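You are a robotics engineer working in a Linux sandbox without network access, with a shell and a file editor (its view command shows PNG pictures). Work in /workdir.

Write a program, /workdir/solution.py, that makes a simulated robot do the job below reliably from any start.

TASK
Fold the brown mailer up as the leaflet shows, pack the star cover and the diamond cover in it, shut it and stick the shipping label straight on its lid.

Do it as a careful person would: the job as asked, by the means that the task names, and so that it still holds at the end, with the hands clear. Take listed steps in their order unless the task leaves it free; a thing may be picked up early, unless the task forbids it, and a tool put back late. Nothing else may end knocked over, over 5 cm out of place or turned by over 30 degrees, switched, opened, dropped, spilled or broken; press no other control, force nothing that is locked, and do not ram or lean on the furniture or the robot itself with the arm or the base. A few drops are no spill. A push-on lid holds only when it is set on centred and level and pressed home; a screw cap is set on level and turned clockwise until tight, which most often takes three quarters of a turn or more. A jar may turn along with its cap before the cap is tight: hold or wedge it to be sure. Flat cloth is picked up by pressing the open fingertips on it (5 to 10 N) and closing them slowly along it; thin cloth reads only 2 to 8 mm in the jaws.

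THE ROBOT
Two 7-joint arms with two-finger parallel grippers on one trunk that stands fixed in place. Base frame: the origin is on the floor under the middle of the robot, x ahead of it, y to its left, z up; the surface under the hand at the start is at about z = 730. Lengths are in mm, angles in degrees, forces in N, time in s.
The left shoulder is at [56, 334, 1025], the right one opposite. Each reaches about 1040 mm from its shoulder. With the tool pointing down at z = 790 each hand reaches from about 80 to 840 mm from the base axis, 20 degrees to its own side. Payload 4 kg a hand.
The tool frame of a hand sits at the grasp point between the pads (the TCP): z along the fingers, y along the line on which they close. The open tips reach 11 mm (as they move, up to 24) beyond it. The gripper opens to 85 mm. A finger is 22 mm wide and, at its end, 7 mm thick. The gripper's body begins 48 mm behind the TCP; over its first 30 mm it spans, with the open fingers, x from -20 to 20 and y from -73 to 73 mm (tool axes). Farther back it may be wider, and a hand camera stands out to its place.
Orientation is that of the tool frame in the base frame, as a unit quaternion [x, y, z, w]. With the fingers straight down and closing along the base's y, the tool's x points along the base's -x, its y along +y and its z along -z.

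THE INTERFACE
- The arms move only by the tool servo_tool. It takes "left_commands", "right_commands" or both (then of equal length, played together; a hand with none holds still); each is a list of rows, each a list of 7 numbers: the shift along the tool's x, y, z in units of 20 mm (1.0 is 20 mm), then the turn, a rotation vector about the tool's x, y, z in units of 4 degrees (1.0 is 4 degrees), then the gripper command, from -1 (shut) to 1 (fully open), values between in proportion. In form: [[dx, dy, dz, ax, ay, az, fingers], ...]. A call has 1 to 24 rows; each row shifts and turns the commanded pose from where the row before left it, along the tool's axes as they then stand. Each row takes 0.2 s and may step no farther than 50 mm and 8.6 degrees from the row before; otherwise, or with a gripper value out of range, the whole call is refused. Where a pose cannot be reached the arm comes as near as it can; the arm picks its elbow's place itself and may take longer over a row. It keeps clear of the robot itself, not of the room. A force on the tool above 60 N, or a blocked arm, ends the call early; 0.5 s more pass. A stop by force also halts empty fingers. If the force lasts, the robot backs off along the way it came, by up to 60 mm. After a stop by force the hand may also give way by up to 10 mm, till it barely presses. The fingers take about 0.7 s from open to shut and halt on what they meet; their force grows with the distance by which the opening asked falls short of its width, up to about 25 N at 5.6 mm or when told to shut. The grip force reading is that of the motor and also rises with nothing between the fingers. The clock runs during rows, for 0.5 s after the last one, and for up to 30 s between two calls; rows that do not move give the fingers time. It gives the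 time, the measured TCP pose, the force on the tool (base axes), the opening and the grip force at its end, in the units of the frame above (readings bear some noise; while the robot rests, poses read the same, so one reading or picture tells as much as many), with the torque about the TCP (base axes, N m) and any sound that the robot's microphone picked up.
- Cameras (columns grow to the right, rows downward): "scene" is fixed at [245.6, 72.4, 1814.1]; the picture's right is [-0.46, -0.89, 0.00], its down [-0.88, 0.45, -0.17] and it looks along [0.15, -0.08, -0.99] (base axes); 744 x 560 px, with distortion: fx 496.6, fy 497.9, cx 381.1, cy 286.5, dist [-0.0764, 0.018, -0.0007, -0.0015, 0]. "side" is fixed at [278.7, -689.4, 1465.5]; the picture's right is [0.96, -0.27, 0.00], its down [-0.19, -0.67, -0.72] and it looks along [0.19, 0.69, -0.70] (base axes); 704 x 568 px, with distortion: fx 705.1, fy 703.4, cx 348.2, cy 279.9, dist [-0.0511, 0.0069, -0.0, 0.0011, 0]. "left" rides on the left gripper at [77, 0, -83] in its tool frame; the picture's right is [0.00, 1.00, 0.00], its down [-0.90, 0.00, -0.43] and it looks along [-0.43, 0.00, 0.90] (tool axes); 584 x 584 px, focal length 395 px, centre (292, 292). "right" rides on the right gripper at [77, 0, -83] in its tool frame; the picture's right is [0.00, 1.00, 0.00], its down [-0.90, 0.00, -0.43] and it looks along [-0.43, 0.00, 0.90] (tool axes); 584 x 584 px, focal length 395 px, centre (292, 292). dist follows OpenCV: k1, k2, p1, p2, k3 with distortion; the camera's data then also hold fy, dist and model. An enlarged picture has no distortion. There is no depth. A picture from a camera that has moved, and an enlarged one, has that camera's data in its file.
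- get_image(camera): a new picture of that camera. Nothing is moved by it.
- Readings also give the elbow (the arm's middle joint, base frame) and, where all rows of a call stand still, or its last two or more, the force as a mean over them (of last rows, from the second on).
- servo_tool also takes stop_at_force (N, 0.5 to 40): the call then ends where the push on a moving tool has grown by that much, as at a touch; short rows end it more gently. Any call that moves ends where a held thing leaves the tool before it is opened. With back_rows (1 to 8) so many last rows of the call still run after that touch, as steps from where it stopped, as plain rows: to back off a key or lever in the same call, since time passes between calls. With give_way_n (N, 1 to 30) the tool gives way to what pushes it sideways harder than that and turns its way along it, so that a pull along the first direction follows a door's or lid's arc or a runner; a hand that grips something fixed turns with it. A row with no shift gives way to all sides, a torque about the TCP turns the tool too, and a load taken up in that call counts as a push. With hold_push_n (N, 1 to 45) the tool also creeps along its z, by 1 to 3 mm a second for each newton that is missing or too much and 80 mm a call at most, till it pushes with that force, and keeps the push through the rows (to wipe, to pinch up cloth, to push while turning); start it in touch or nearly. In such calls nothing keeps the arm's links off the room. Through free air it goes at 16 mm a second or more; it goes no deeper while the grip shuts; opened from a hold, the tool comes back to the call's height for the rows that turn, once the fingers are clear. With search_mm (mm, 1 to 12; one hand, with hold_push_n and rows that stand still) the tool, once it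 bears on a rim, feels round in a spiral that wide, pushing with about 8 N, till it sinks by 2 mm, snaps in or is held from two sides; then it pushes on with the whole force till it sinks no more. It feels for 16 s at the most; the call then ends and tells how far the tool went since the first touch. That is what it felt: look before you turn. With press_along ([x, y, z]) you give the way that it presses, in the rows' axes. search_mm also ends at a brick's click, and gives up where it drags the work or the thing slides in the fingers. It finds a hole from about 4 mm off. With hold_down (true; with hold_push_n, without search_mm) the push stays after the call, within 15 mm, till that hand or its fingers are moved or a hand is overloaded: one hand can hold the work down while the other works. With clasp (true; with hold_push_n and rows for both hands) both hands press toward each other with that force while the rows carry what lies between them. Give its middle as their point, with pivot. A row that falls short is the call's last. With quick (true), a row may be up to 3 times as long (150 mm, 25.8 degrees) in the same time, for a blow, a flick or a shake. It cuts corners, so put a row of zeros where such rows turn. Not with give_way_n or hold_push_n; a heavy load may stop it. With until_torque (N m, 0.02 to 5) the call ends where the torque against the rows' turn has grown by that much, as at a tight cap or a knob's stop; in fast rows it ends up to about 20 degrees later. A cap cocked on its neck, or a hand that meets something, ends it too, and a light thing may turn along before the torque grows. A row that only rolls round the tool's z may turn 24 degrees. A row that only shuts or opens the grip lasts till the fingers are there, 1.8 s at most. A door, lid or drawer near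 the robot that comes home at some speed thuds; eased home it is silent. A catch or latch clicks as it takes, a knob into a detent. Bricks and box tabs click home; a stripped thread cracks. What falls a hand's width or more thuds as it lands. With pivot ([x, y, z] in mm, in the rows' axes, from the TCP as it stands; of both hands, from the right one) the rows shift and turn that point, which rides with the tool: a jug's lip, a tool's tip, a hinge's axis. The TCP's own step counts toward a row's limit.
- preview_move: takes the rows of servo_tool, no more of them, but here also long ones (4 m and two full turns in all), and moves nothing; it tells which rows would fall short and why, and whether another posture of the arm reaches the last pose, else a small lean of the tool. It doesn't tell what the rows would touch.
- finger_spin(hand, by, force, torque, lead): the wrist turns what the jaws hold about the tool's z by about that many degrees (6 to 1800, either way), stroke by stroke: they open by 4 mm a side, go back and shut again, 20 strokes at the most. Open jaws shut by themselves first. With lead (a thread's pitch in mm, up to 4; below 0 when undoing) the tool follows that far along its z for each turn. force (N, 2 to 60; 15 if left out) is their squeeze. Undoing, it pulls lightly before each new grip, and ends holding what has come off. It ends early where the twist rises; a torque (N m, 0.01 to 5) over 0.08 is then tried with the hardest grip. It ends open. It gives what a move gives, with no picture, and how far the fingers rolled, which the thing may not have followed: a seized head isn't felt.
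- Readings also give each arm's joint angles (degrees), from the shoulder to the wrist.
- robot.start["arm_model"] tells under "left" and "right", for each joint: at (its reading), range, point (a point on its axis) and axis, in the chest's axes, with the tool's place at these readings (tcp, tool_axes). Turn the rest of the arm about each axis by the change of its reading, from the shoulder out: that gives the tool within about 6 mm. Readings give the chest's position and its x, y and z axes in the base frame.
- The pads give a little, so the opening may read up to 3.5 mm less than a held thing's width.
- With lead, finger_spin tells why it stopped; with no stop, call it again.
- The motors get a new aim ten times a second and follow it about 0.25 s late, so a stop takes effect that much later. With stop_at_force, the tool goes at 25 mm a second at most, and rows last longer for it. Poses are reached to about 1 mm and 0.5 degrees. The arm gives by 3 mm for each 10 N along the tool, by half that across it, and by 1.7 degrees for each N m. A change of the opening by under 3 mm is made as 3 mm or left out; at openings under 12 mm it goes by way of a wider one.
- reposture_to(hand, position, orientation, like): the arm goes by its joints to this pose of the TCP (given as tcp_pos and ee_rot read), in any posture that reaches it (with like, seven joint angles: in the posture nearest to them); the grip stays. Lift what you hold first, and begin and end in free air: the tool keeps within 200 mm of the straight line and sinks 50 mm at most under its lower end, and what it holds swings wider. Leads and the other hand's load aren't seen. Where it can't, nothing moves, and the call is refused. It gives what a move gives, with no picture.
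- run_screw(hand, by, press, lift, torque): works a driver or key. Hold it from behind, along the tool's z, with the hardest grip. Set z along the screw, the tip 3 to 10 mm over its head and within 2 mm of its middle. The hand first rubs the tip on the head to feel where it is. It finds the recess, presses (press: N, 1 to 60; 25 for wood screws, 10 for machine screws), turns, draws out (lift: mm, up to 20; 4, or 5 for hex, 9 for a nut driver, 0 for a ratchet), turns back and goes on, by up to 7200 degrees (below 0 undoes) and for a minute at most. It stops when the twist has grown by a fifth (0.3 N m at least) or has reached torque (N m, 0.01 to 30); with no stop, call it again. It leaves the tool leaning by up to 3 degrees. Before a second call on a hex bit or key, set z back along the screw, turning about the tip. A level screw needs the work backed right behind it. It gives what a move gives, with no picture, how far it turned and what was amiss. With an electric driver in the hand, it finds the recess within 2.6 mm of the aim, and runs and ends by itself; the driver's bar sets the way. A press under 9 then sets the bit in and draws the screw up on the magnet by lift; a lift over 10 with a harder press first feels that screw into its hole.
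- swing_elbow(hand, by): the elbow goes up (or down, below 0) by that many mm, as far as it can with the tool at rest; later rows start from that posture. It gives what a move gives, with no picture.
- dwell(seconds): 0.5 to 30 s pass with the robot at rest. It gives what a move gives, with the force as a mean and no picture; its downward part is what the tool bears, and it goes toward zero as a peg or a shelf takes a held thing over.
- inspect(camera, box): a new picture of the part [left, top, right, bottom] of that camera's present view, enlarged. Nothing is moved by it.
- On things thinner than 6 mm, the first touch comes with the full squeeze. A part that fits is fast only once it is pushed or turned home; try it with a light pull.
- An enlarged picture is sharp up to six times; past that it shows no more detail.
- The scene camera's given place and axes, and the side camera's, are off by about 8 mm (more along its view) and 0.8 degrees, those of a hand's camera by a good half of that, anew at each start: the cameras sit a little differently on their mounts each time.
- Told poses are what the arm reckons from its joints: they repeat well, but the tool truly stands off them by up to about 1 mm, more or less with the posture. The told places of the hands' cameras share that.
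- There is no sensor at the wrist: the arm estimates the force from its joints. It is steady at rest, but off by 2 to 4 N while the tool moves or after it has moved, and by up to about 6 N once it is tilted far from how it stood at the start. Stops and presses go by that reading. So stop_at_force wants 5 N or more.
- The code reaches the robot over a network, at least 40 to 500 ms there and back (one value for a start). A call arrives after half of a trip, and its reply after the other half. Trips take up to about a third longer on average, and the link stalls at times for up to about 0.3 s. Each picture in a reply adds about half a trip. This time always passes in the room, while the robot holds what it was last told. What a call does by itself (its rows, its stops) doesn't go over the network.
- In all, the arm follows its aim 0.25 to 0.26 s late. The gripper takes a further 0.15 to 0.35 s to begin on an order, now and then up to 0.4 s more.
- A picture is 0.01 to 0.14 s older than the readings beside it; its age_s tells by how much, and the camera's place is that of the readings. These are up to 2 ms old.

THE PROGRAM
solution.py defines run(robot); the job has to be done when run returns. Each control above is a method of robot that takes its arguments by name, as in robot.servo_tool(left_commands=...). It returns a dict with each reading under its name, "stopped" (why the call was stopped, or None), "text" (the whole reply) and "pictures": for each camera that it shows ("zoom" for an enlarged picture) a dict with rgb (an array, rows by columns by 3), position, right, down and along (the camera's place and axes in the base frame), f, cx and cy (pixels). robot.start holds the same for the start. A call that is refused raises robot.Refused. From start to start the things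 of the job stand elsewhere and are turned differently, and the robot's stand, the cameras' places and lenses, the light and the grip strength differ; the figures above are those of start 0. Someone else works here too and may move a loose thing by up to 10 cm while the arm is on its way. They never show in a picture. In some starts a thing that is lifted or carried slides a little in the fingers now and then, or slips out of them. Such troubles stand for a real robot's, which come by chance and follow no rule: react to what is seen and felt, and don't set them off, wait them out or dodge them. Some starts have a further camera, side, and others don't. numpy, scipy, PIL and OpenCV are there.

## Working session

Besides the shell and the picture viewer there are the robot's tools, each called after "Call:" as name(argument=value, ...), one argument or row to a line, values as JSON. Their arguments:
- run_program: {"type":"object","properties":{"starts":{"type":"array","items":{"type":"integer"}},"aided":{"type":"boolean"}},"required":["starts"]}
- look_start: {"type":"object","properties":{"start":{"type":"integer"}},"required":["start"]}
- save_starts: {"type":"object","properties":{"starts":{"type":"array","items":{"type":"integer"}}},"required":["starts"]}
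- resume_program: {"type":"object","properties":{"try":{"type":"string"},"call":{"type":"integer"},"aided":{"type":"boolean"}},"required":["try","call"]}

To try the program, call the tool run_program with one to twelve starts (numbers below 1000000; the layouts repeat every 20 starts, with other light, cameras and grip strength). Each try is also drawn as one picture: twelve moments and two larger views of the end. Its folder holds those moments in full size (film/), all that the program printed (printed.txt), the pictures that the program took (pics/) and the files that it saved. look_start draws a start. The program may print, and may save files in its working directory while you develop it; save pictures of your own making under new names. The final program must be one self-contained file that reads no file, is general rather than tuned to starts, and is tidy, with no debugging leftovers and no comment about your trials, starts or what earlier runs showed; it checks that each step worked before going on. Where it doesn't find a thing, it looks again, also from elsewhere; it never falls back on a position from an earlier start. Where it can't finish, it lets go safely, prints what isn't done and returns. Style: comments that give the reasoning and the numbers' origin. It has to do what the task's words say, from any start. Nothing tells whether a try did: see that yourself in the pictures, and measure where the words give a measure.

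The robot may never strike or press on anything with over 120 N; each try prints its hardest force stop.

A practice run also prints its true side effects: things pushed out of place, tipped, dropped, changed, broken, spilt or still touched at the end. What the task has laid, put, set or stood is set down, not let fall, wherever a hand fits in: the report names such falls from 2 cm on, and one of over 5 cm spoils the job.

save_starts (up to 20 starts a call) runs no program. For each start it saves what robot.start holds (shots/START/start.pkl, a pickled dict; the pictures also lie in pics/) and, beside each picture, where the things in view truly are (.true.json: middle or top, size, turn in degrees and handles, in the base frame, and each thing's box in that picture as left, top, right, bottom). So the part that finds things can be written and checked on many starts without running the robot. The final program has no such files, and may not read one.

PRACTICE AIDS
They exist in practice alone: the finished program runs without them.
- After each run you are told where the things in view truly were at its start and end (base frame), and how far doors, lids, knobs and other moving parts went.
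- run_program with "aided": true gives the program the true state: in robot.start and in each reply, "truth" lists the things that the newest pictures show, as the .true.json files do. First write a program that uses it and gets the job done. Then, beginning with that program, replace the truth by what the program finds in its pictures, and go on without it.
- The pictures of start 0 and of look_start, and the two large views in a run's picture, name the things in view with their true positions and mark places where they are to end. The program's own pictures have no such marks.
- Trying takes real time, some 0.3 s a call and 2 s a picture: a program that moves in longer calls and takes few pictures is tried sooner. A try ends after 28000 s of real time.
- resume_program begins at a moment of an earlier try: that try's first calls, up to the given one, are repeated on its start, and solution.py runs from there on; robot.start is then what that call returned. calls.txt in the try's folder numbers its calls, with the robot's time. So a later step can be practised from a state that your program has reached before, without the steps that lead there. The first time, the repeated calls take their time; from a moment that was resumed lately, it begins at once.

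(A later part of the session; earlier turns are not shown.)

```bash
cd /workdir/dev && cat b_model.py b_vision.py
```

```text
# ---------------------------------------------------------------- the things
# Sizes are in mm and were measured in enlarged pictures. A "solid" is a convex
# body, given by its corners.

BOARD_TOP = 738.7                        # the table at about 730, and the 9 mm work board
BOARD_U, BOARD_V = 450.0, 225.0          # half sizes, as for all that follows
COVER_U, COVER_V, COVER_HEIGHT = 27.0, 80.0, 19.0
LABEL_U, LABEL_V = 50.0, 46.0
FEEDER_HEIGHT = 75.0

CARD = 3.0                               # thickness of the mailer's corrugated card
HALF_U, HALF_V = 103.3, 57.4             # its floor, crease to crease; v points to the lid
WALL, LID = 63.0, 111.5
FRONT, BACK = -1, 1
END_NAME = {FRONT: "front", BACK: "back"}

Panel = namedtuple("Panel", "parent hinge axis solid")


def slab(outline, low, high):
    return np.array([(u, v, w) for w in (low, high) for u, v in outline], float)


def symmetric(half):
    return half + [(-u, v) for u, v in half]


def cuboid(half_u, half_v, low, high):
    return slab(symmetric([(half_u, -half_v), (half_u, half_v)]), low, high)


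def cut_panels():
    """The flat blank. Each panel folds up about its hinge and comes after its parent."""
    panels = {}

    def add(name, parent, hinge, axis, outline):
        panels[name] = Panel(parent, np.array([*hinge, CARD / 2]), (*axis, 0), slab(outline, 0, CARD))

    add("floor", None, (0, 0), (1, 0), symmetric([(HALF_U, -HALF_V), (HALF_U, HALF_V)]))
    for end, name in END_NAME.items():
        add(name + " wall", "floor", (0, end * HALF_V), (end, 0),
            symmetric([(100, end * HALF_V), (100, end * (HALF_V + WALL))]))
    add("lid", "back wall", (0, 120.4), (1, 0), symmetric([(92, 120.4), (92, 231.9)]))
    add("flap", "lid", (0, 231.9), (1, 0),
        symmetric([(87.5, 231.9), (87.5, 267.6), (86, 274.5), (81.6, 281.2), (73.4, 286.4), (66.5, 287.8)]))
    ear = [(100, 60.4), (148, 60.4), (152.3, 64.8), (152.3, 102.2), (128, 116.1), (100, 117.9)]
    wing = [(92, 122.4), (101, 123.6), (109, 127.3), (119.5, 134.8), (132.3, 149.1),
            (145.8, 169.6), (145.8, 205.4), (92, 225.3)]
    for hand, side in SIDE.items():
        for end, name in END_NAME.items():
            add(f"{hand} {name} ear", name + " wall", (side * 100, 0), (0, -side),
                [(side * u, end * v) for u, v in ear])
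        add(hand + " wing", "lid", (side * 92, 0), (0, -side), [(side * u, v) for u, v in wing])
        parent = "floor"
        for name, near, far in (("outer wall", (HALF_U, 58.5), (166.3, 58.5)),
                                ("wall top", (166.3, 54.5), (173.1, 54.3)),
                                ("inner wall", (173.1, 54.3), (233.3, 51.5))):
            add(f"{hand} {name}", parent, (side * near[0], 0), (0, -side),
                [(side * u, end * v) for u, v in (near, far) for end in END_NAME])
            parent = f"{hand} {name}"
    return panels


PANELS = cut_panels()


def mailer_solids(place, folds):
    """All panels in the base frame; `folds` gives each crease's angle, 0 being flat."""
    frames, solids = {None: (place.axes, place.origin)}, []
    for name, panel in PANELS.items():
        axes, origin = frames[panel.parent]
        if folds[name]:
            fold = turn(panel.axis, folds[name])
            axes, origin = axes @ fold, origin + axes @ (panel.hinge - fold @ panel.hinge)
        frames[name] = axes, origin
        solids.append(origin + panel.solid @ axes.T)
    return solids


# ---------------------------------------------------------------- seeing
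# Things are told apart by log colour ratios, taken against the white board,
# which shade and colour cast leave alone. In redness, log(R/G), the card has
# +0.16, the table and sunlit board up to +0.05 and the covers' blue under -0.2.
# In yellowness, log(G/B), the table has +0.2. A "field" is a picture that is
# positive on a thing, negative beside it and NaN where that cannot be told.

CARD_REDNESS, BLUE_REDNESS, TABLE_YELLOWNESS = 0.09, -0.08, 0.11
DARK = np.log(0.5)                       # grippers and feeder, against the board's brightness
CELL = 4.0                               # mm a cell in the plan views that are searched

# How far the cameras' given places (mm) and axes (degrees) may be off.
MOUNT_SPREAD = {"scene": [8, 8, 12, 0.8, 0.8, 0.8], "left": [4, 4, 6, 0.5, 0.5, 0.5],
                "right": [4, 4, 6, 0.5, 0.5, 0.5]}

Fit = namedtuple("Fit", "values doubt agreement")


def sample(image, pixels):
    """Values of a picture at an (n, m, 2) array of pixels, NaN outside it."""
    return cv2.remap(image, pixels.astype(np.float32), None, cv2.INTER_LINEAR,
                     borderMode=cv2.BORDER_CONSTANT, borderValue=(np.nan,) * 4)


def robot_balls(reading):
    """Balls (centre, radius) that enclose both arms and their fingers."""
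    for hand in HANDS:
        tcp, axes = tool_pose(reading, hand)
        grip = min(reading[hand + "_gripper_width"], OPEN)
        elbow, wrist = reading[hand + "_elbow"], tcp - 300 * axes[:, 2]
        limbs = [([56, -SIDE[hand] * 334, 1025], elbow, 65), (elbow, wrist, 60),
                 (wrist, tcp - 160 * axes[:, 2], 55)]
        limbs += [(tcp + axes @ [0, side * (grip / 2 + 5), tip_reach(grip) - 6],
                   tcp + axes @ [0, side * (grip / 2 + 14), -25], 16) for side in (-1, 1)]
        for begin, end, radius in limbs:
            for centre in np.linspace(begin, end, 10):
                yield centre, radius


class View:
    """One picture with its camera. `mount` is the shared correction of that camera's pose."""

    def __init__(self, camera, reply, reading, mount):
        picture = reply["pictures"].get("zoom") or reply["pictures"][camera]
        self.camera, self.mount = camera, mount
        self.carrier = tool_pose(reading, camera)[1] if camera in HANDS else np.eye(3)
        self.position = np.array(picture["position"], float)
        self.axes = np.column_stack([picture[name] for name in ("right", "down", "along")])
        self.focal = np.array([picture["f"], picture.get("fy", picture["f"])])
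        self.centre = np.array([picture["cx"], picture["cy"]]) - 0.5
        rgb = np.ascontiguousarray(picture["rgb"])
        if picture.get("dist") is not None:
            matrix = np.column_stack([np.diag([*self.focal, 0])[:, :2], [*self.centre, 1]])
            rgb = cv2.undistort(rgb, matrix, np.array(picture["dist"], float))
        # The offset of 8 keeps the grain in dark parts from looking like colour.
        red, green, blue = np.log(cv2.GaussianBlur(rgb.astype(np.float32), (0, 0), 1.0) + 8).transpose(2, 0, 1)
        self.colours = np.dstack([red - green, green - blue, green])
        self.robot = np.zeros(red.shape, np.uint8)
        for centre, radius in robot_balls(reading):
            pixel, depth = self.project(centre)
            if depth > 1.5 * radius:
                cv2.circle(self.robot, tuple(map(int, pixel)), int(self.focal[0] * radius / depth), 1, -1)

    def project(self, points, nudge=0.0):
        """Pixels and depths of points in the base frame."""
        shift, swing = (self.mount + nudge).reshape(2, 3) @ self.carrier.T
        seen = (points - self.position - shift) @ (from_turn_vector(swing) @ self.axes)
        return self.centre + self.focal * seen[..., :2] / np.maximum(seen[..., 2:], 10.0), seen[..., 2]

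    def plan(self, image, grid):
        """The picture as seen from above, on a grid of points."""
        pixels, depth = self.project(grid)
        return sample(image, np.where(depth[..., None] > 10, pixels, -9))

    def _field(self, values, unknown):
        unknown = cv2.dilate(self.robot | unknown, np.ones((5, 5), np.uint8))
        return np.where(unknown > 0, np.nan, values).astype(np.float32)

    def card(self):
        redness, _, brightness = self.colours.transpose(2, 0, 1)
        return self._field(redness - CARD_REDNESS,
                           (redness < BLUE_REDNESS) | (brightness < DARK) & (redness < CARD_REDNESS / 2))

    def board(self):
        redness, yellowness, brightness = self.colours.transpose(2, 0, 1)
        return self._field(TABLE_YELLOWNESS - yellowness, (abs(redness) > CARD_REDNESS) | (brightness < DARK))

    def blue(self):
        return self._field(BLUE_REDNESS - self.colours[..., 0], self.colours[..., 2] < 2 * DARK)

    def bright(self):
        return self._field(self.colours[..., 2] - DARK / 2, False)


def plan_grid(middle, half_x, half_y):
    """Level points round a middle; rows run along y and columns along x."""
    x, y = np.meshgrid(np.arange(-half_x, half_x + 1, CELL), np.arange(-half_y, half_y + 1, CELL))
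    return middle + np.dstack([x, y, 0 * x])


def silhouette(view, solids):
    """The solids' mask in a view, and for each solid the corners on its outline."""
    mask, outlines = np.zeros(view.robot.shape, np.uint8), []
    for solid in solids:
        pixels = view.project(solid)[0].astype(np.float32)
        outlines.append(cv2.convexHull(pixels, returnPoints=False)[:, 0])
        cv2.fillConvexPoly(mask, np.int32(np.round(16 * pixels[outlines[-1]])), 1, shift=4)
    return mask.astype(np.float32), outlines


def search(view, field, shape, grid, yaws, rim=0):
    """The place on a grid where a shape covers most of a field, and that share of the shape.

    `rim` cells round the shape count the other way, so that it has to end where the field does.
    """
    evidence = np.nan_to_num(np.sign(view.plan(field, grid)))
    middle = grid.mean(axis=(0, 1))
    extent = np.linalg.norm(np.vstack(shape(Place(middle, 0))) - middle, axis=1).max()
    half = int(1.3 * extent / CELL) + rim
    evidence = np.pad(evidence, half)
    patch = plan_grid(middle, half * CELL, half * CELL)
    found = []
    for yaw in yaws:
        inside = np.nan_to_num(view.plan(silhouette(view, shape(Place(middle, yaw)))[0], patch))
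        template = 2 * inside - cv2.dilate(inside, np.ones((2 * rim + 1,) * 2, np.uint8))
        _, score, _, (column, row) = cv2.minMaxLoc(cv2.matchTemplate(evidence, template, cv2.TM_CCORR))
        found.append((Place(grid[row, column], yaw), score / max(inside.sum(), 1.0)))
    return max(found, key=lambda pair: pair[1])


def outline_points(view, solids, spacing=5.0):
    """Points along the solids' common outline, as weights of the corners, with outward normals."""
    mask, outlines = silhouette(view, solids)
    corners = np.vstack(solids)
    pixels, depth = view.project(corners)
    blends, normals, first = [np.zeros((0, len(corners)))], [np.zeros((0, 2))], 0
    for solid, outline in zip(solids, outlines):
        for a, b in zip(first + outline, first + np.roll(outline, -1)):
            run = pixels[b] - pixels[a]
            count = int(np.hypot(*run) * min(depth[a], depth[b]) / view.focal[0] / spacing)
            if count > 0 and min(depth[a], depth[b]) > 25:
                blend = np.zeros((count, len(corners)))
                blend[:, b] = (np.arange(count) + 0.5) / count
                blend[:, a] = 1 - blend[:, b]
                blends.append(blend)
                normals.append(np.tile(unit([run[1], -run[0]]), (count, 1)))
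        first += len(solid)
    blend, normal = np.vstack(blends), np.vstack(normals)
    if not len(blend):
        return blend, normal
    beyond = view.project(blend @ corners)[0][:, None] + normal[:, None] * np.array([[2.0], [5.0]])
    free = (sample(mask, beyond) < 0.5).all(axis=1)
    return blend[free], normal[free]


def edge_offsets(field, pixels, normal, reach):
    """Pixels from each point along its normal to the nearest edge of a field.

    NaN means that the point is hidden, infinity that there is no edge within reach.
    """
    steps = np.arange(-reach, reach + 1.0)
    profile = sample(field, pixels[:, None] + normal[:, None] * steps[:, None])
    inner, outer = profile[:, :-1], profile[:, 1:]
    edges = np.where((inner > 0) & (outer <= 0), steps[:-1] + inner / np.maximum(inner - outer, 1e-6), np.inf)
    nearest = edges[np.arange(len(edges)), abs(edges).argmin(axis=1)]
    return np.where(np.isnan(profile[:, reach - 2:reach + 3]).any(axis=1), np.nan, nearest)


def fit_outline(shape, start, spread, fields, calibrate=False, widths=(12, 9, 6, 4, 3, 2, 1.5, 1.5)):
    """Fit the values of shape(values) so that its outline lies on the edges of (view, field) pairs.

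    Robust least squares whose tolerance narrows through `widths` (mm); `spread`
    says how far each value may be from its start. With `calibrate`, the
    cameras' mounts are fitted too. `agreement` is the share of the visible
    outline that ends within 2.5 mm of an edge.
    """
    count = len(start)
    mounts = {view.camera: view.mount for view, _ in fields if calibrate}
    column = {camera: count + 6 * index for index, camera in enumerate(mounts)}
    values = np.concatenate([start, *mounts.values()]).astype(float)
    expected = np.concatenate([start, np.zeros(6 * len(mounts))])
    firmness = np.concatenate([spread, *(MOUNT_SPREAD[camera] for camera in mounts)]) ** -2.0
    for width in widths:
        solids = shape(values[:count])
        corners = np.vstack(solids)
        nudged = [np.vstack(shape(values[:count] + 0.1 * step)) for step in np.eye(count)]
        matrix, pull, misses = np.diag(firmness), firmness * (expected - values), [[np.inf]]
        for view, field in fields:
            blend, normal = outline_points(view, solids)
            if not len(blend):
                continue
            pixels, depth = view.project(blend @ corners)
            scale = depth / view.focal[0]
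            miss = scale * edge_offsets(field, pixels, normal, int(3 * width / np.median(scale)) + 2)
            misses.append(miss[~np.isnan(miss)])
            shifted = {index: view.project(blend @ other)[0] for index, other in enumerate(nudged)}
            if calibrate:
                for index, step in enumerate(np.eye(6)):
                    shifted[column[view.camera] + index] = view.project(blend @ corners, 0.1 * step)[0]
            slopes = np.zeros((len(miss), len(values)))
            for index, other in shifted.items():
                slopes[:, index] = scale * ((other - pixels) * normal).sum(axis=1) / 0.1
            slopes, miss = slopes[np.isfinite(miss)], miss[np.isfinite(miss)]
            weighted = slopes.T / (width * (1 + (miss / width) ** 2)) ** 2
            matrix, pull = matrix + weighted @ slopes, pull + weighted @ miss
        values += np.linalg.solve(matrix, pull)
        for camera, mount in mounts.items():
            mount[:] = values[column[camera]:][:6]
    doubt = np.sqrt(np.diag(np.linalg.inv(matrix)))
    return Fit(values[:count], doubt[:count], np.mean(abs(np.concatenate(misses)) < 2.5))


def fit_flat(solid, guess, fields, **options):
    """Fit x, y and yaw of a rigid thing; None unless its outline is clearly seen."""
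    def place(values):
        return Place([*values[:2], guess.origin[2]], values[2])

    fit = fit_outline(lambda values: [place(values).put(solid)], [*guess.origin[:2], guess.yaw],
                      [20, 20, 10], fields, **options)
    return place(fit.values) if fit.agreement > 0.4 and max(fit.doubt) < 1.5 else None


class Eyes:
    """Takes pictures and keeps what is known of each camera: its mount and its white."""

    def __init__(self, hands):
        self.hands = hands
        self.mounts = {camera: np.zeros(6) for camera in MOUNT_SPREAD}
        self.whites = {}
        self.overview = None
        # Until the board is found, it is taken to fill most of the hands' common reach.
        self.ground = plan_grid([520, 0, BOARD_TOP], 220, 400)

    def _view(self, camera, reply):
        view = View(camera, reply, self.hands.reading, self.mounts[camera])
        if camera not in self.whites:
            # The board is brighter than what lies on it, and less coloured than the table.
            seen = view.plan(np.where(view.robot[..., None] > 0, np.nan, view.colours), self.ground)
            seen = seen[~np.isnan(seen[..., 0])]
            if len(seen) < 500:
                seen = view.colours.reshape(-1, 3)
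            seen = seen[seen[:, 2] >= np.median(seen[:, 2])]
            self.whites[camera] = np.median(seen[seen[:, 1] <= np.percentile(seen[:, 1], 60)], axis=0)
        view.colours -= self.whites[camera]
        return view

    def look(self, camera):
        view = self._view(camera, self.hands.call("get_image", camera=camera))
        if camera == "scene":
            self.overview = view
        return view

    def zoom(self, points, margin):
        """The scene camera's enlarged picture of some points and a margin (mm) round them."""
        pixels, depth = self.overview.project(np.asarray(points))
        margin *= self.overview.focal[0] / depth.mean()
        size = np.array(self.overview.robot.shape[::-1])
        low = np.clip(pixels.min(axis=0) - margin, 0, size - 40)
        high = np.clip(pixels.max(axis=0) + margin, low + 40, size)
        return self._view("scene", self.hands.call("inspect", camera="scene", box=[*map(int, low), *map(int, high)]))
```

```bash
cd /workdir/dev && cat c_steps.py
```

```text
# ---------------------------------------------------------------- folding

CARD = 3.0                # thickness of the board that the mailer is cut from
HALF_U, HALF_V = 103.3, 57.4      # the floor, crease to crease
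WALL = 63.0
FRONT, BACK = -1, 1


def wall_axes(end, angle):
    """Crease point, way up and inward normal of the front or back wall (box axes)."""
    return (np.array([0.0, end * HALF_V, CARD / 2]), np.array([0.0, end * cos(angle), sin(angle)]),
            np.array([0.0, -end * sin(angle), cos(angle)]))


def leaning(box, hand, lean, camera=(0, -1, 0)):
    """Tool axes with the wrist leaning out to the hand's own side."""
    return box.tool((-SIDE[hand] * sin(lean), 0, -cos(lean)), camera)


def finger_at(point, axes, grip, toward, step=SLOW, face=0.0):
    """The pose that puts the tip of one finger, the one lying `toward`, on a point.

    face = 0 means the edge of its pad, face = 1 the edge of its back.
    """
    across = np.sign(axes[:, 1] @ toward) * (grip / 2 + face * FINGER_THICKNESS)
    return tips_at(point, axes, grip, step, (0.0, across))


def slide_blank(hands, blank, goal):
    """Press both hands on the flat blank and slide it to another place."""
    hub, radius = np.array([0.0, 25.0, CARD]), 120.0
    swing = wrap(goal.yaw - blank.yaw)
    count = int(abs(swing) // 6) + 1
    paths = {}
    for hand in HANDS:
        track = []
        for part in np.linspace(0, 1, count + 1):
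            pair = Place((1 - part) * blank.point(*hub) + part * goal.point(*hub),
                         -90.0 + (part - 0.5) * swing)
            axes = pair.tool((0, 0, -1), (-SIDE[hand] * sin(35), -cos(35), 0))
            track.append(tips_at(pair.point(SIDE[hand] * radius, 0, -3.5), axes, SHUT, SLOW))
        paths[hand] = [moved(track[0], 60 * UP, FAST), moved(track[0], 12 * UP, FAST), track[0],
                       *track, track[-1], moved(track[-1], 12 * UP), moved(track[-1], 60 * UP, FAST)]
    hands.move(**paths)


def wall_pinch(box, hand, angle, grip=SHUT, step=SLOW, out=0.0):
    """The pose that holds the front wall while it stands at an angle."""
    crease, up, _ = wall_axes(FRONT, angle)
    side = np.array([SIDE[hand], 0.0, 0.0])
    u, lean = (-25, 0) if hand == "right" else (-65, 10)
    wrist = up * cos(lean) + side * sin(lean)
    return tips_at(box.point(*(crease + [u, 0, 0] + 28 * up + out * wrist)),
                   box.tool(-wrist, -side), grip, step)


def raise_front_wall(hands, box):
    """Left hand pins the floor; the right one lifts the overhanging wall and pinches it."""
    pin = tips_at(box.point(-80, 24, CARD), leaning(box, "left", 35, (1, 0, 0)), 50, SLOW,
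                  (-FINGER_HALF_WIDTH, 0))
    axes = box.tool((0, sin(15), -cos(15)), (-1, 0, 0))

    def pad(radius, angle, step):
        crease, up, inward = wall_axes(FRONT, angle)
        spot = crease + [-25, 0, 0] + radius * up - inward * CARD / 2
        return finger_at(box.point(*spot), axes, 64, box.way(0, -1, 0), step)

    ready = pad(72, -4.2, SLOW)
    hands.move(left=[moved(pin, 60 * UP, FAST), moved(pin, 15 * UP, FAST), moved(pin, -10 * UP)],
               right=[moved(ready, 70 * UP, FAST), moved(ready, 20 * UP, FAST), ready])
    show('ready')
    hands.move(right=[pad(61, -5, CREEP), pad(57.5, -2, 2), pad(57, 5, CREEP), pad(56, 15, CREEP), pad(55, 28, 6),
                      pad(54, 42, 8), pad(51, 58, SLOW), pad(46, 75, SLOW)])
    show('pushed')
    hands.move(right=[wall_pinch(box, "right", 75, 20, 6), wall_pinch(box, "right", 75)])
    hands.move(left=[moved(pin, 15 * UP), moved(pin, box.axes @ [-100, 40, 90], FAST)])
    show('pinched')
    if hands.width("right") < 1.5:
        raise Trouble("the front wall is not in the fingers")


def wall_swing(box, hand, begin, end, press=0.0):
    count = int(abs(end - begin) // 7) + 1
    return [moved(wall_pinch(box, hand, angle), -press * UP)
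            for angle in np.linspace(begin, end, count + 1)[1:]]


def floor_pin(box, hand, out, step=SLOW, wide=False):
    """Both open fingertips on the floor, the wrist leaning over the front wall, clear of the lid."""
    axes = box.tool((0, sin(28), -cos(28)), (0, -1, 0))
    u, grip = (0, OPEN) if wide else (SIDE[hand] * 28, 54)
    pose = tips_at(box.point(u, -20 if wide else -14, CARD), axes, grip, step, (FINGER_HALF_WIDTH, 0))
    return moved(pose, out * (UP if out < 0 else box.way(0, -0.3, 1)))


def raise_back_wall(hands, box):
    """The right hand lifts the blank by its front wall; the left one gets under the back wall."""

    def bar(u, v, w, behind=22, above=18, step=SLOW):
        axes = box.tool((cos(above) * cos(behind), -cos(above) * sin(behind), -sin(above)), UP)
        return tips_at(box.point(u, v, w), axes, SHUT, step)

    hands.move(left=[bar(-185, 125, 120, step=FAST), bar(-185, 125, 27, step=FAST)])
    hands.wait(6)
    high = wall_pinch(box.shifted(0, 0, 80), "right", 68, step=20)
    high = high._replace(axes=turn(box.way(0, 1, 0), 10) @ high.axes)
    hands.move(right=wall_swing(box, "right", 137, 80) + [high])
    show('lifted')
    hands.move(left=[bar(-80, 112, 27, step=25)])
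    show('under')
    hands.move(right=[wall_pinch(box, "right", 98), moved(wall_pinch(box, "right", 120), -3 * UP),
                      moved(wall_pinch(box, "right", 128), -3 * UP)],
               left=[bar(-80, 108, 50), bar(-80, 92, 60), bar(-80, 78, 62, 26)])
    show('first push')
    hands.move(right=[wall_pinch(box, "right", 105), wall_pinch(box, "right", 82)],
               left=[bar(-80, 100, 45), bar(-80, 114, 27)])
    show('prop')
    hands.grip("right", 40)
    hands.move(right=[wall_pinch(box, "right", 82, 40, FAST, 70), floor_pin(box, "right", 100, FAST, True),
                      floor_pin(box, "right", 20, FAST, True), floor_pin(box, "right", -12, SLOW, True)])
    show('pinned')
    hands.move(left=[bar(-80, 95, 45), bar(-80, 68, 52, 30, 20), bar(-78, 44, 53, 35, 28),
                     bar(-72, 26, 46, 40, 38), bar(-70, 12, 34, 45, 46), bar(-70, 6, 22, 45, 50)])
    show('second push')
    hands.wait(10)
    hands.move(left=[bar(-72, 22, 44, 42, 40), bar(-78, 44, 55, 35, 28), bar(-80, 75, 52, 30, 20), bar(-90, 95, 48),
                     bar(-190, 120, 48, step=FAST)])
    show('back up')


def fold_ear(hands, box, hand, end):
    """Sweep one ear round its crease, then pinch it nearly flat against its wall."""

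    def at(u, v, w, grip=SHUT, step=SLOW, lean=45):
        return tips_at(box.point(SIDE[hand] * u, end * v, w), leaning(box, hand, lean, UP), grip, step)

    hands.move(**{hand: [at(172, 105, 95, step=FAST), at(155, 105, 40, step=FAST), at(142, 95, 24),
                         at(140, 62, 24), at(132, 42, 24),
                         *[at(120, 33 + grip / 2, 22, grip) for grip in (0, 14, 24, 34, 44, 44)],
                         at(72, 53, 20, 44, lean=55)]})
    show('astride', (hand,))
    hands.move(**{hand: [at(72, 53, 20, 16, lean=55)] * 10})
    show('deep', (hand,))
    hands.move(**{hand: [*[at(72, 60.5 - grip / 2, 20, grip, lean=55) for grip in (20, 25, 30, 35, 40)],
                         at(112, 40, 44, 40, lean=55), at(175, 40, 90, 40, FAST)]})
    show('ear', (hand,))


def take_front_wall(hands, box, hand, angle):
    hands.move(**{hand: [wall_pinch(box, hand, angle, 40, FAST, 90), wall_pinch(box, hand, angle, 40, 25)]})
    hands.grip(hand, SHUT)


def leave_front_wall(hands, box, hand, angle):
    hands.move(**{hand: [wall_pinch(box, hand, angle)]})
    hands.grip(hand, 40)
    hands.move(**{hand: [wall_pinch(box, hand, angle, 40, FAST, 90)]})


def hold_ears(hands, box, hand):
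    """Pinch the tips of both ears of one side and pull them down: that sets both walls upright."""
    axes = box.tool((0, sin(30), -cos(30)), (0, -1, 0))
    pose = tips_at(box.point(SIDE[hand] * 100, 7, 22), axes, SHUT, SLOW)
    hands.move(**{hand: [moved(pose, 90 * UP, FAST, 44), moved(pose, 0, 25, 44)]})
    hands.grip(hand, SHUT)
    show('ears pinched', (hand,))
    hands.move(**{hand: [moved(pose, -depth * UP, CREEP) for depth in (20, 20, 20, 13)]})
    show('ears down', (hand,))


def tipped(box, pose, side, angle):
    """A holding pose, turned about the floor's far edge so that this side rises."""
    edge, swing = box.point(-side * HALF_U, 0, 0), turn(box.way(0, -side, 0), angle)
    return pose._replace(tcp=edge + swing @ (pose.tcp - edge), axes=swing @ pose.axes, step=SLOW)


def roll_pose(box, hand, u, w, lean, step=SLOW, grip=38.0):
    """The half-open hand with the tip of its upper finger at u (from the middle) and w."""
    return finger_at(box.point(SIDE[hand] * u, 0, w), leaning(box, hand, lean), grip,
                     box.way(-SIDE[hand], 0, 0), step)


def raise_side(hands, box, hand, hold, hold_tipped):
    """The other hand tips the box; this one gets under the side flap and ploughs it upright."""
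    holder = OTHER[hand]

    def blade(u, w, step):
        return tips_at(box.point(SIDE[hand] * u, 0, w), leaning(box, hand, 35, UP), SHUT, step)

    hands.move(**{holder: [tipped(box, hold_tipped, SIDE[hand], 19)], hand: [blade(268, 105, FAST)]})
    hands.move(**{hand: [blade(236, 50, 25), blade(208, 50, SLOW)]})
    show('under')
    hands.move(**{holder: [moved(hold, -3 * UP)], hand: [blade(175, 70, SLOW)]})
    show('ramp')
    turned = tips_at(box.point(SIDE[hand] * 150, 0, 82), leaning(box, hand, 40), SHUT, SLOW)
    hands.move(**{hand: [turned, roll_pose(box, hand, 135, 92, 40)]})
    show('turned')
    for u, w, lean in ((105, 95, 40), (84, 90, 40)):
        hands.move(**{hand: [roll_pose(box, hand, u, w, lean)]})
        show(f'roll {u} {w}')


def straddle(box, hand, grip, w, lean=35, step=SLOW, u=None):
    """Astride a side wall, the outer pad on the wall's outside, the wrist leaning to the front."""
    u = u or min(100.0, 105.5 - grip / 2)
    return tips_at(box.point(SIDE[hand] * u, 0.45 * lean, w),
                   box.tool((0, sin(lean), -cos(lean)), (0, -1, 0)), grip, step)


def roll_side(hands, box, hand):
    hands.heard = ""
    hands.move(**{hand: [roll_pose(box, hand, 70, 76, 30, SLOW, 42), roll_pose(box, hand, 64, 60, 12, SLOW, 42),
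                         *[straddle(box, hand, grip, w, lean, 6) for grip, w, lean in (
                             (42, 51, 6), (37, 49, 12), (32, 46, 18), (27, 44, 24), (23, 42, 30), (27, 34, 35), (30, 27, 35))]]})
    show('rolled')
    for attempt in range(3):
        hands.move(**{hand: [straddle(box, hand, opening, 26) for opening in (25, 20, 15, SHUT, SHUT, SHUT)]})
        show('closed')
        hands.move(**{hand: [straddle(box, hand, SHUT, 3, step=CREEP),
                             *[straddle(box, hand, 14, w) for w in (2, 1, 0, -1, -3, -5)], straddle(box, hand, 14, 30)]})
        show('seated')
        if "click" in hands.heard:
            return
    raise Trouble("no click")


def pack_cover(hands, cover, box, level):
    take = tips_at(cover.point(0, 0, 8), cover.tool((0, 0, -1), (0, -1, 0)), 54, SLOW)._replace(grip=72)
    hands.move(left=[moved(take, 110 * UP, FAST), moved(take, 30 * UP, FAST), take])
    hands.grip("left", 48)
    show('cover held', L1)
    put = tips_at(box.point(0, 0, max(level + 9, 20)), box.tool((0, 0, -1), (1, 0, 0)), 54, SLOW)._replace(grip=48)
    hands.move(left=[moved(take, 100 * UP, 25, 48), moved(put, box.axes @ [-200, -50, 85 - level], 30),
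                     moved(put, box.axes @ [0, -50, 85 - level], 30), moved(put, (70 - level) * UP, 25), moved(put, 20 * UP), moved(put, 0, 6)])
    show('cover down', L1)
    hands.grip("left", 60)
    hands.move(left=[moved(put, 30 * UP, SLOW, 60), moved(put, (70 - level) * UP, 25, 60), moved(put, box.axes @ [0, -60, 90 - level], FAST, 60), moved(put, box.axes @ [-200, -60, 90 - level], FAST, 60)])
    show('cover left', L1); print({k:(v['centre'],v['yaw']) for k,v in TH.items() if 'cover' in k})


# ---------------------------------------------------------------- the lid

LID, FLAP = 111.5, 56.0


def forward(elevation):
    """A direction that points to the robot and so many degrees upward (box axes)."""
    return np.array([0.0, -cos(elevation), sin(elevation)])


def flap_crease(u, opening):
    return np.array([u, HALF_V, CARD / 2 + WALL]) + LID * forward(opening)


def flap_pinch(box, hand, u, opening, fold, tips, grip=SHUT, step=SLOW):
    """The pose that holds the tuck flap from its edge, the tips so far from its crease."""
    along = forward(opening - fold)
    return tips_at(box.point(*(flap_crease(u, opening) + tips * along)),
                   box.tool(-along, (-SIDE[hand], 0, 0)), SHUT, step)._replace(grip=grip)


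def hold_side(hands, box, hand):
    """Pinch a finished side wall; the light box slides into line with the pads."""
    above = straddle(box, hand, 34, 90, step=FAST, u=100)
    hands.move(**{hand: [moved(above, box.axes @ [SIDE[hand] * 60, -60, 10]), moved(above, box.axes @ [0, -50, 0]),
                         straddle(box, hand, 34, 32, step=25, u=100)]})
    hands.grip(hand, SHUT)
    hands.move(**{hand: [straddle(box, hand, SHUT, 28)]})
    show('side held', (hand,), False)


def leave_side(hands, box, hand):
    hands.grip(hand, 30)
    above = straddle(box, hand, 30, 90, step=25, u=100)
    hands.move(**{hand: [moved(above, box.axes @ [0, -50, 0]), moved(above, box.axes @ [SIDE[hand] * 90, -60, 30], FAST)]})


def wing_pinch(box, hand, opening, fold, grip=SHUT, out=0.0, step=SLOW):
    """The pose that holds a wing by its outer corner while lid and wing stand at these angles."""
    along = forward(opening)
    across = cos(fold) * np.array([SIDE[hand], 0, 0]) + sin(fold) * forward(opening - 90)
    wrist = cos(40) * along + sin(40) * across
    spot = flap_crease(SIDE[hand] * 92, opening) - 49 * along + 32 * across + out * wrist
    return tips_at(box.point(*spot), box.tool(-wrist, along), SHUT, step)._replace(grip=grip)


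def fold_wing(hands, box, hand, opening):
    def at(u, v, grip=60, step=SLOW, w=0):
        """The front finger's pad at u beyond the crease and v before the lid."""
        return tips_at(box.point(SIDE[hand] * (92 + u), HALF_V - v + grip / 2, 120 + w),
                       leaning(box, hand, 55, UP), grip, step)

    hands.move(**{hand: [wing_pinch(box, hand, opening, 0, 70, 90, FAST), wing_pinch(box, hand, opening, 0, 70, 0, 25)]})
    hands.grip(hand, SHUT)
    hands.move(**{hand: [wing_pinch(box, hand, 90 + (opening - 90) * max(0, 1 - fold / 60), fold)
                         for fold in (*range(0, 120, 7), *[119] * 10)]})
    show('turned')
    hands.move(**{hand: [wing_pinch(box, hand, 90, fold) for fold in range(112, 64, -7)]})
    hands.grip(hand, 24)
    hands.move(**{hand: [wing_pinch(box, hand, 90, 70, 24, 55, 25), at(75, 50, step=FAST, w=40), at(50, 27, step=25)]})
    show('left', snap=False)
    hands.move(**{hand: [at(-12, 28), *[at(-12, 28, grip) for grip in (50, 40, 31, 31)], at(-28, 28, 31)]})
    show('astride', snap=False)
    hands.move(**{hand: [at(-28, grip - 2.5, grip) for grip in (28, 22, *[16] * 10)]})
    show('deep', snap=False)
    hands.move(**{hand: [*[at(-28, grip - 2, grip) for grip in (20, 25, 30, 35, 40)],
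                         at(15, 38, 40), at(80, 38, 40, FAST)]})
    show('wing', snap=False)


def backstop(box, hand, u, ahead=0.0, out=0.0, step=SLOW):
    """Shut fingertips against the middle of the back wall."""
    axes = box.tool((-SIDE[hand] * cos(35) * cos(35), -cos(35) * sin(35), -sin(35)), UP)
    return moved(tips_at(box.point(u + SIDE[hand] * 9, HALF_V + 10.8 - ahead, 42), axes, SHUT, step), -out * axes[:, 2])


def crease_flap(hands, box, hand, u):
    above = flap_pinch(box, hand, u, 93, 0, 75, OPEN, FAST)
    hands.move(**{hand: [moved(above, box.axes @ [SIDE[hand] * 110, -20, 0]), above, flap_pinch(box, hand, u, 93, 0, 18, OPEN, 25)]})
    hands.grip(hand, SHUT)
    track = [flap_pinch(box, hand, u, 90 + 38 * part, 102 * part, 18) for part in np.linspace(0, 1, 11)]
    hands.move(**{hand: track})
    show('creased')
    hands.wait(6)
    hands.move(**{hand: [flap_pinch(box, hand, u, 128 - 18 * part, 102 - 46 * part, 18) for part in np.linspace(0, 1, 6)]})
    hands.grip(hand, 30)
    clear = flap_pinch(box, hand, u, 110, 56, 75, 30, 25)
    hands.move(**{hand: [clear, moved(clear, box.axes @ [SIDE[hand] * 220, -40, 0], FAST)]})
    show('flap free')


def astride_corner(box, hand, u, opening, fold, on_lid, on_flap, off=0.0, step=SLOW):
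    """One fingertip on the lid's outside, the other on the flap's, each so far from their crease."""
    crease = flap_crease(u, opening)
    rear = crease - on_lid * forward(opening) + (CARD / 2 + off) * forward(opening + 90)
    front = crease + on_flap * forward(opening - fold) + CARD / 2 * forward(opening - fold + 90)
    axes = box.tool(np.cross([1, 0, 0], front - rear), (-SIDE[hand], 0, 0))
    return tips_at(box.point(*(front + rear) / 2), axes, np.linalg.norm(front - rear), step)


def lid_hook(box, hand, u, opening, on_lid, lean, off=0.0, grip=OPEN, step=SLOW):
    """The open hand with the tip of its rear finger on the lid's outside."""
    spot = flap_crease(u, opening) - on_lid * forward(opening) + (CARD / 2 + off) * forward(opening + 90)
    return finger_at(box.point(*spot), box.tool((0, sin(lean), -cos(lean)), (-SIDE[hand], 0, 0)), grip,
                     box.way(0, 1, 0), step)


def close_lid(hands, box, hand, u):
    def push(opening, step=SLOW):
        on_flap, lean = np.interp(opening, (60, 90), (12, 40)), np.interp(opening, (42, 90), (-17, 15))
        spot = flap_crease(u, opening) + on_flap * forward(opening - 50) + CARD / 2 * forward(opening + 40)
        return finger_at(box.point(*spot), box.tool((0, sin(lean), -cos(lean)), (-SIDE[hand], 0, 0)), 22,
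                         box.way(0, -1, 0), step, 0.5)

    behind = moved(push(112, FAST), 45 * box.way(0, 1, 0))
    hands.move(**{hand: [moved(behind, box.axes @ [SIDE[hand] * 170, 0, 10]), behind,
                         *[push(opening) for opening in range(112, 41, -10)],
                         *[astride_corner(box, hand, u, 42, 50, reach + 3, reach - 3) for reach in (20, 27, 33, 39, 39)]]})
    show('pulled')
    other = OTHER[hand]
    hands.move(**{other: [moved(backstop(box, other, u, -15, 60, FAST), box.axes @ [SIDE[other] * 130, 0, 40]),
                          backstop(box, other, u, -15, 30, FAST), backstop(box, other, u, -10), backstop(box, other, u, step=CREEP)]})
    hands.move(**{hand: [astride_corner(box, hand, u, 42, fold, 42, 36) for fold in (58, 69, 79, 88, 96, 104, 112, 120, 120)],
                  other: [backstop(box, other, u, ahead) for ahead in (1, 2, 3, 4, 5, 6, 7, 7, 7)]})
    show('flap bent')
    hands.move(**{hand: [astride_corner(box, hand, u, opening, 120, 42, 36, step=6) for opening in (35, 28, 22)]})
    show('flap in')
    hands.move(**{hand: [lid_hook(box, hand, u, opening, 40, lean, grip=grip) for opening, lean, grip in (
        (21, 30, 50), (20, 22, 55), (18, 14, 60), (15, 4, 60), (11, -4, 60), (7, -8, 60), (3, -10, 60), (-2, -10, 60), (-7, -10, 60))]})
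    show('home')
    hands.wait(5)
    hands.move(**{hand: [moved(hands.told[hand], 20 * UP, CREEP), moved(hands.told[hand], 90 * UP, FAST)]})
    show('let go')


# ---------------------------------------------------------------- the label

LABEL_U, LABEL_V = 50.0, 46.0     # half its width and half its length


def label_pinch(place, slope, grip=SHUT, step=SLOW, shift=(0, 0, 0), out=0.0):
    """The pose that holds the label's near right corner from the side, its near end raised by `slope`."""
    tilt = turn((-1, 0, 0), slope)
    axes = place.tool(tilt @ [-cos(20), sin(20), 0], tilt @ [0, 1, 0])
    spot = np.array([LABEL_U - 17, 9 - LABEL_V, 0]) + shift
    return moved(tips_at(place.point(*spot), axes, SHUT, step), -out * axes[:, 2], grip=grip)
```

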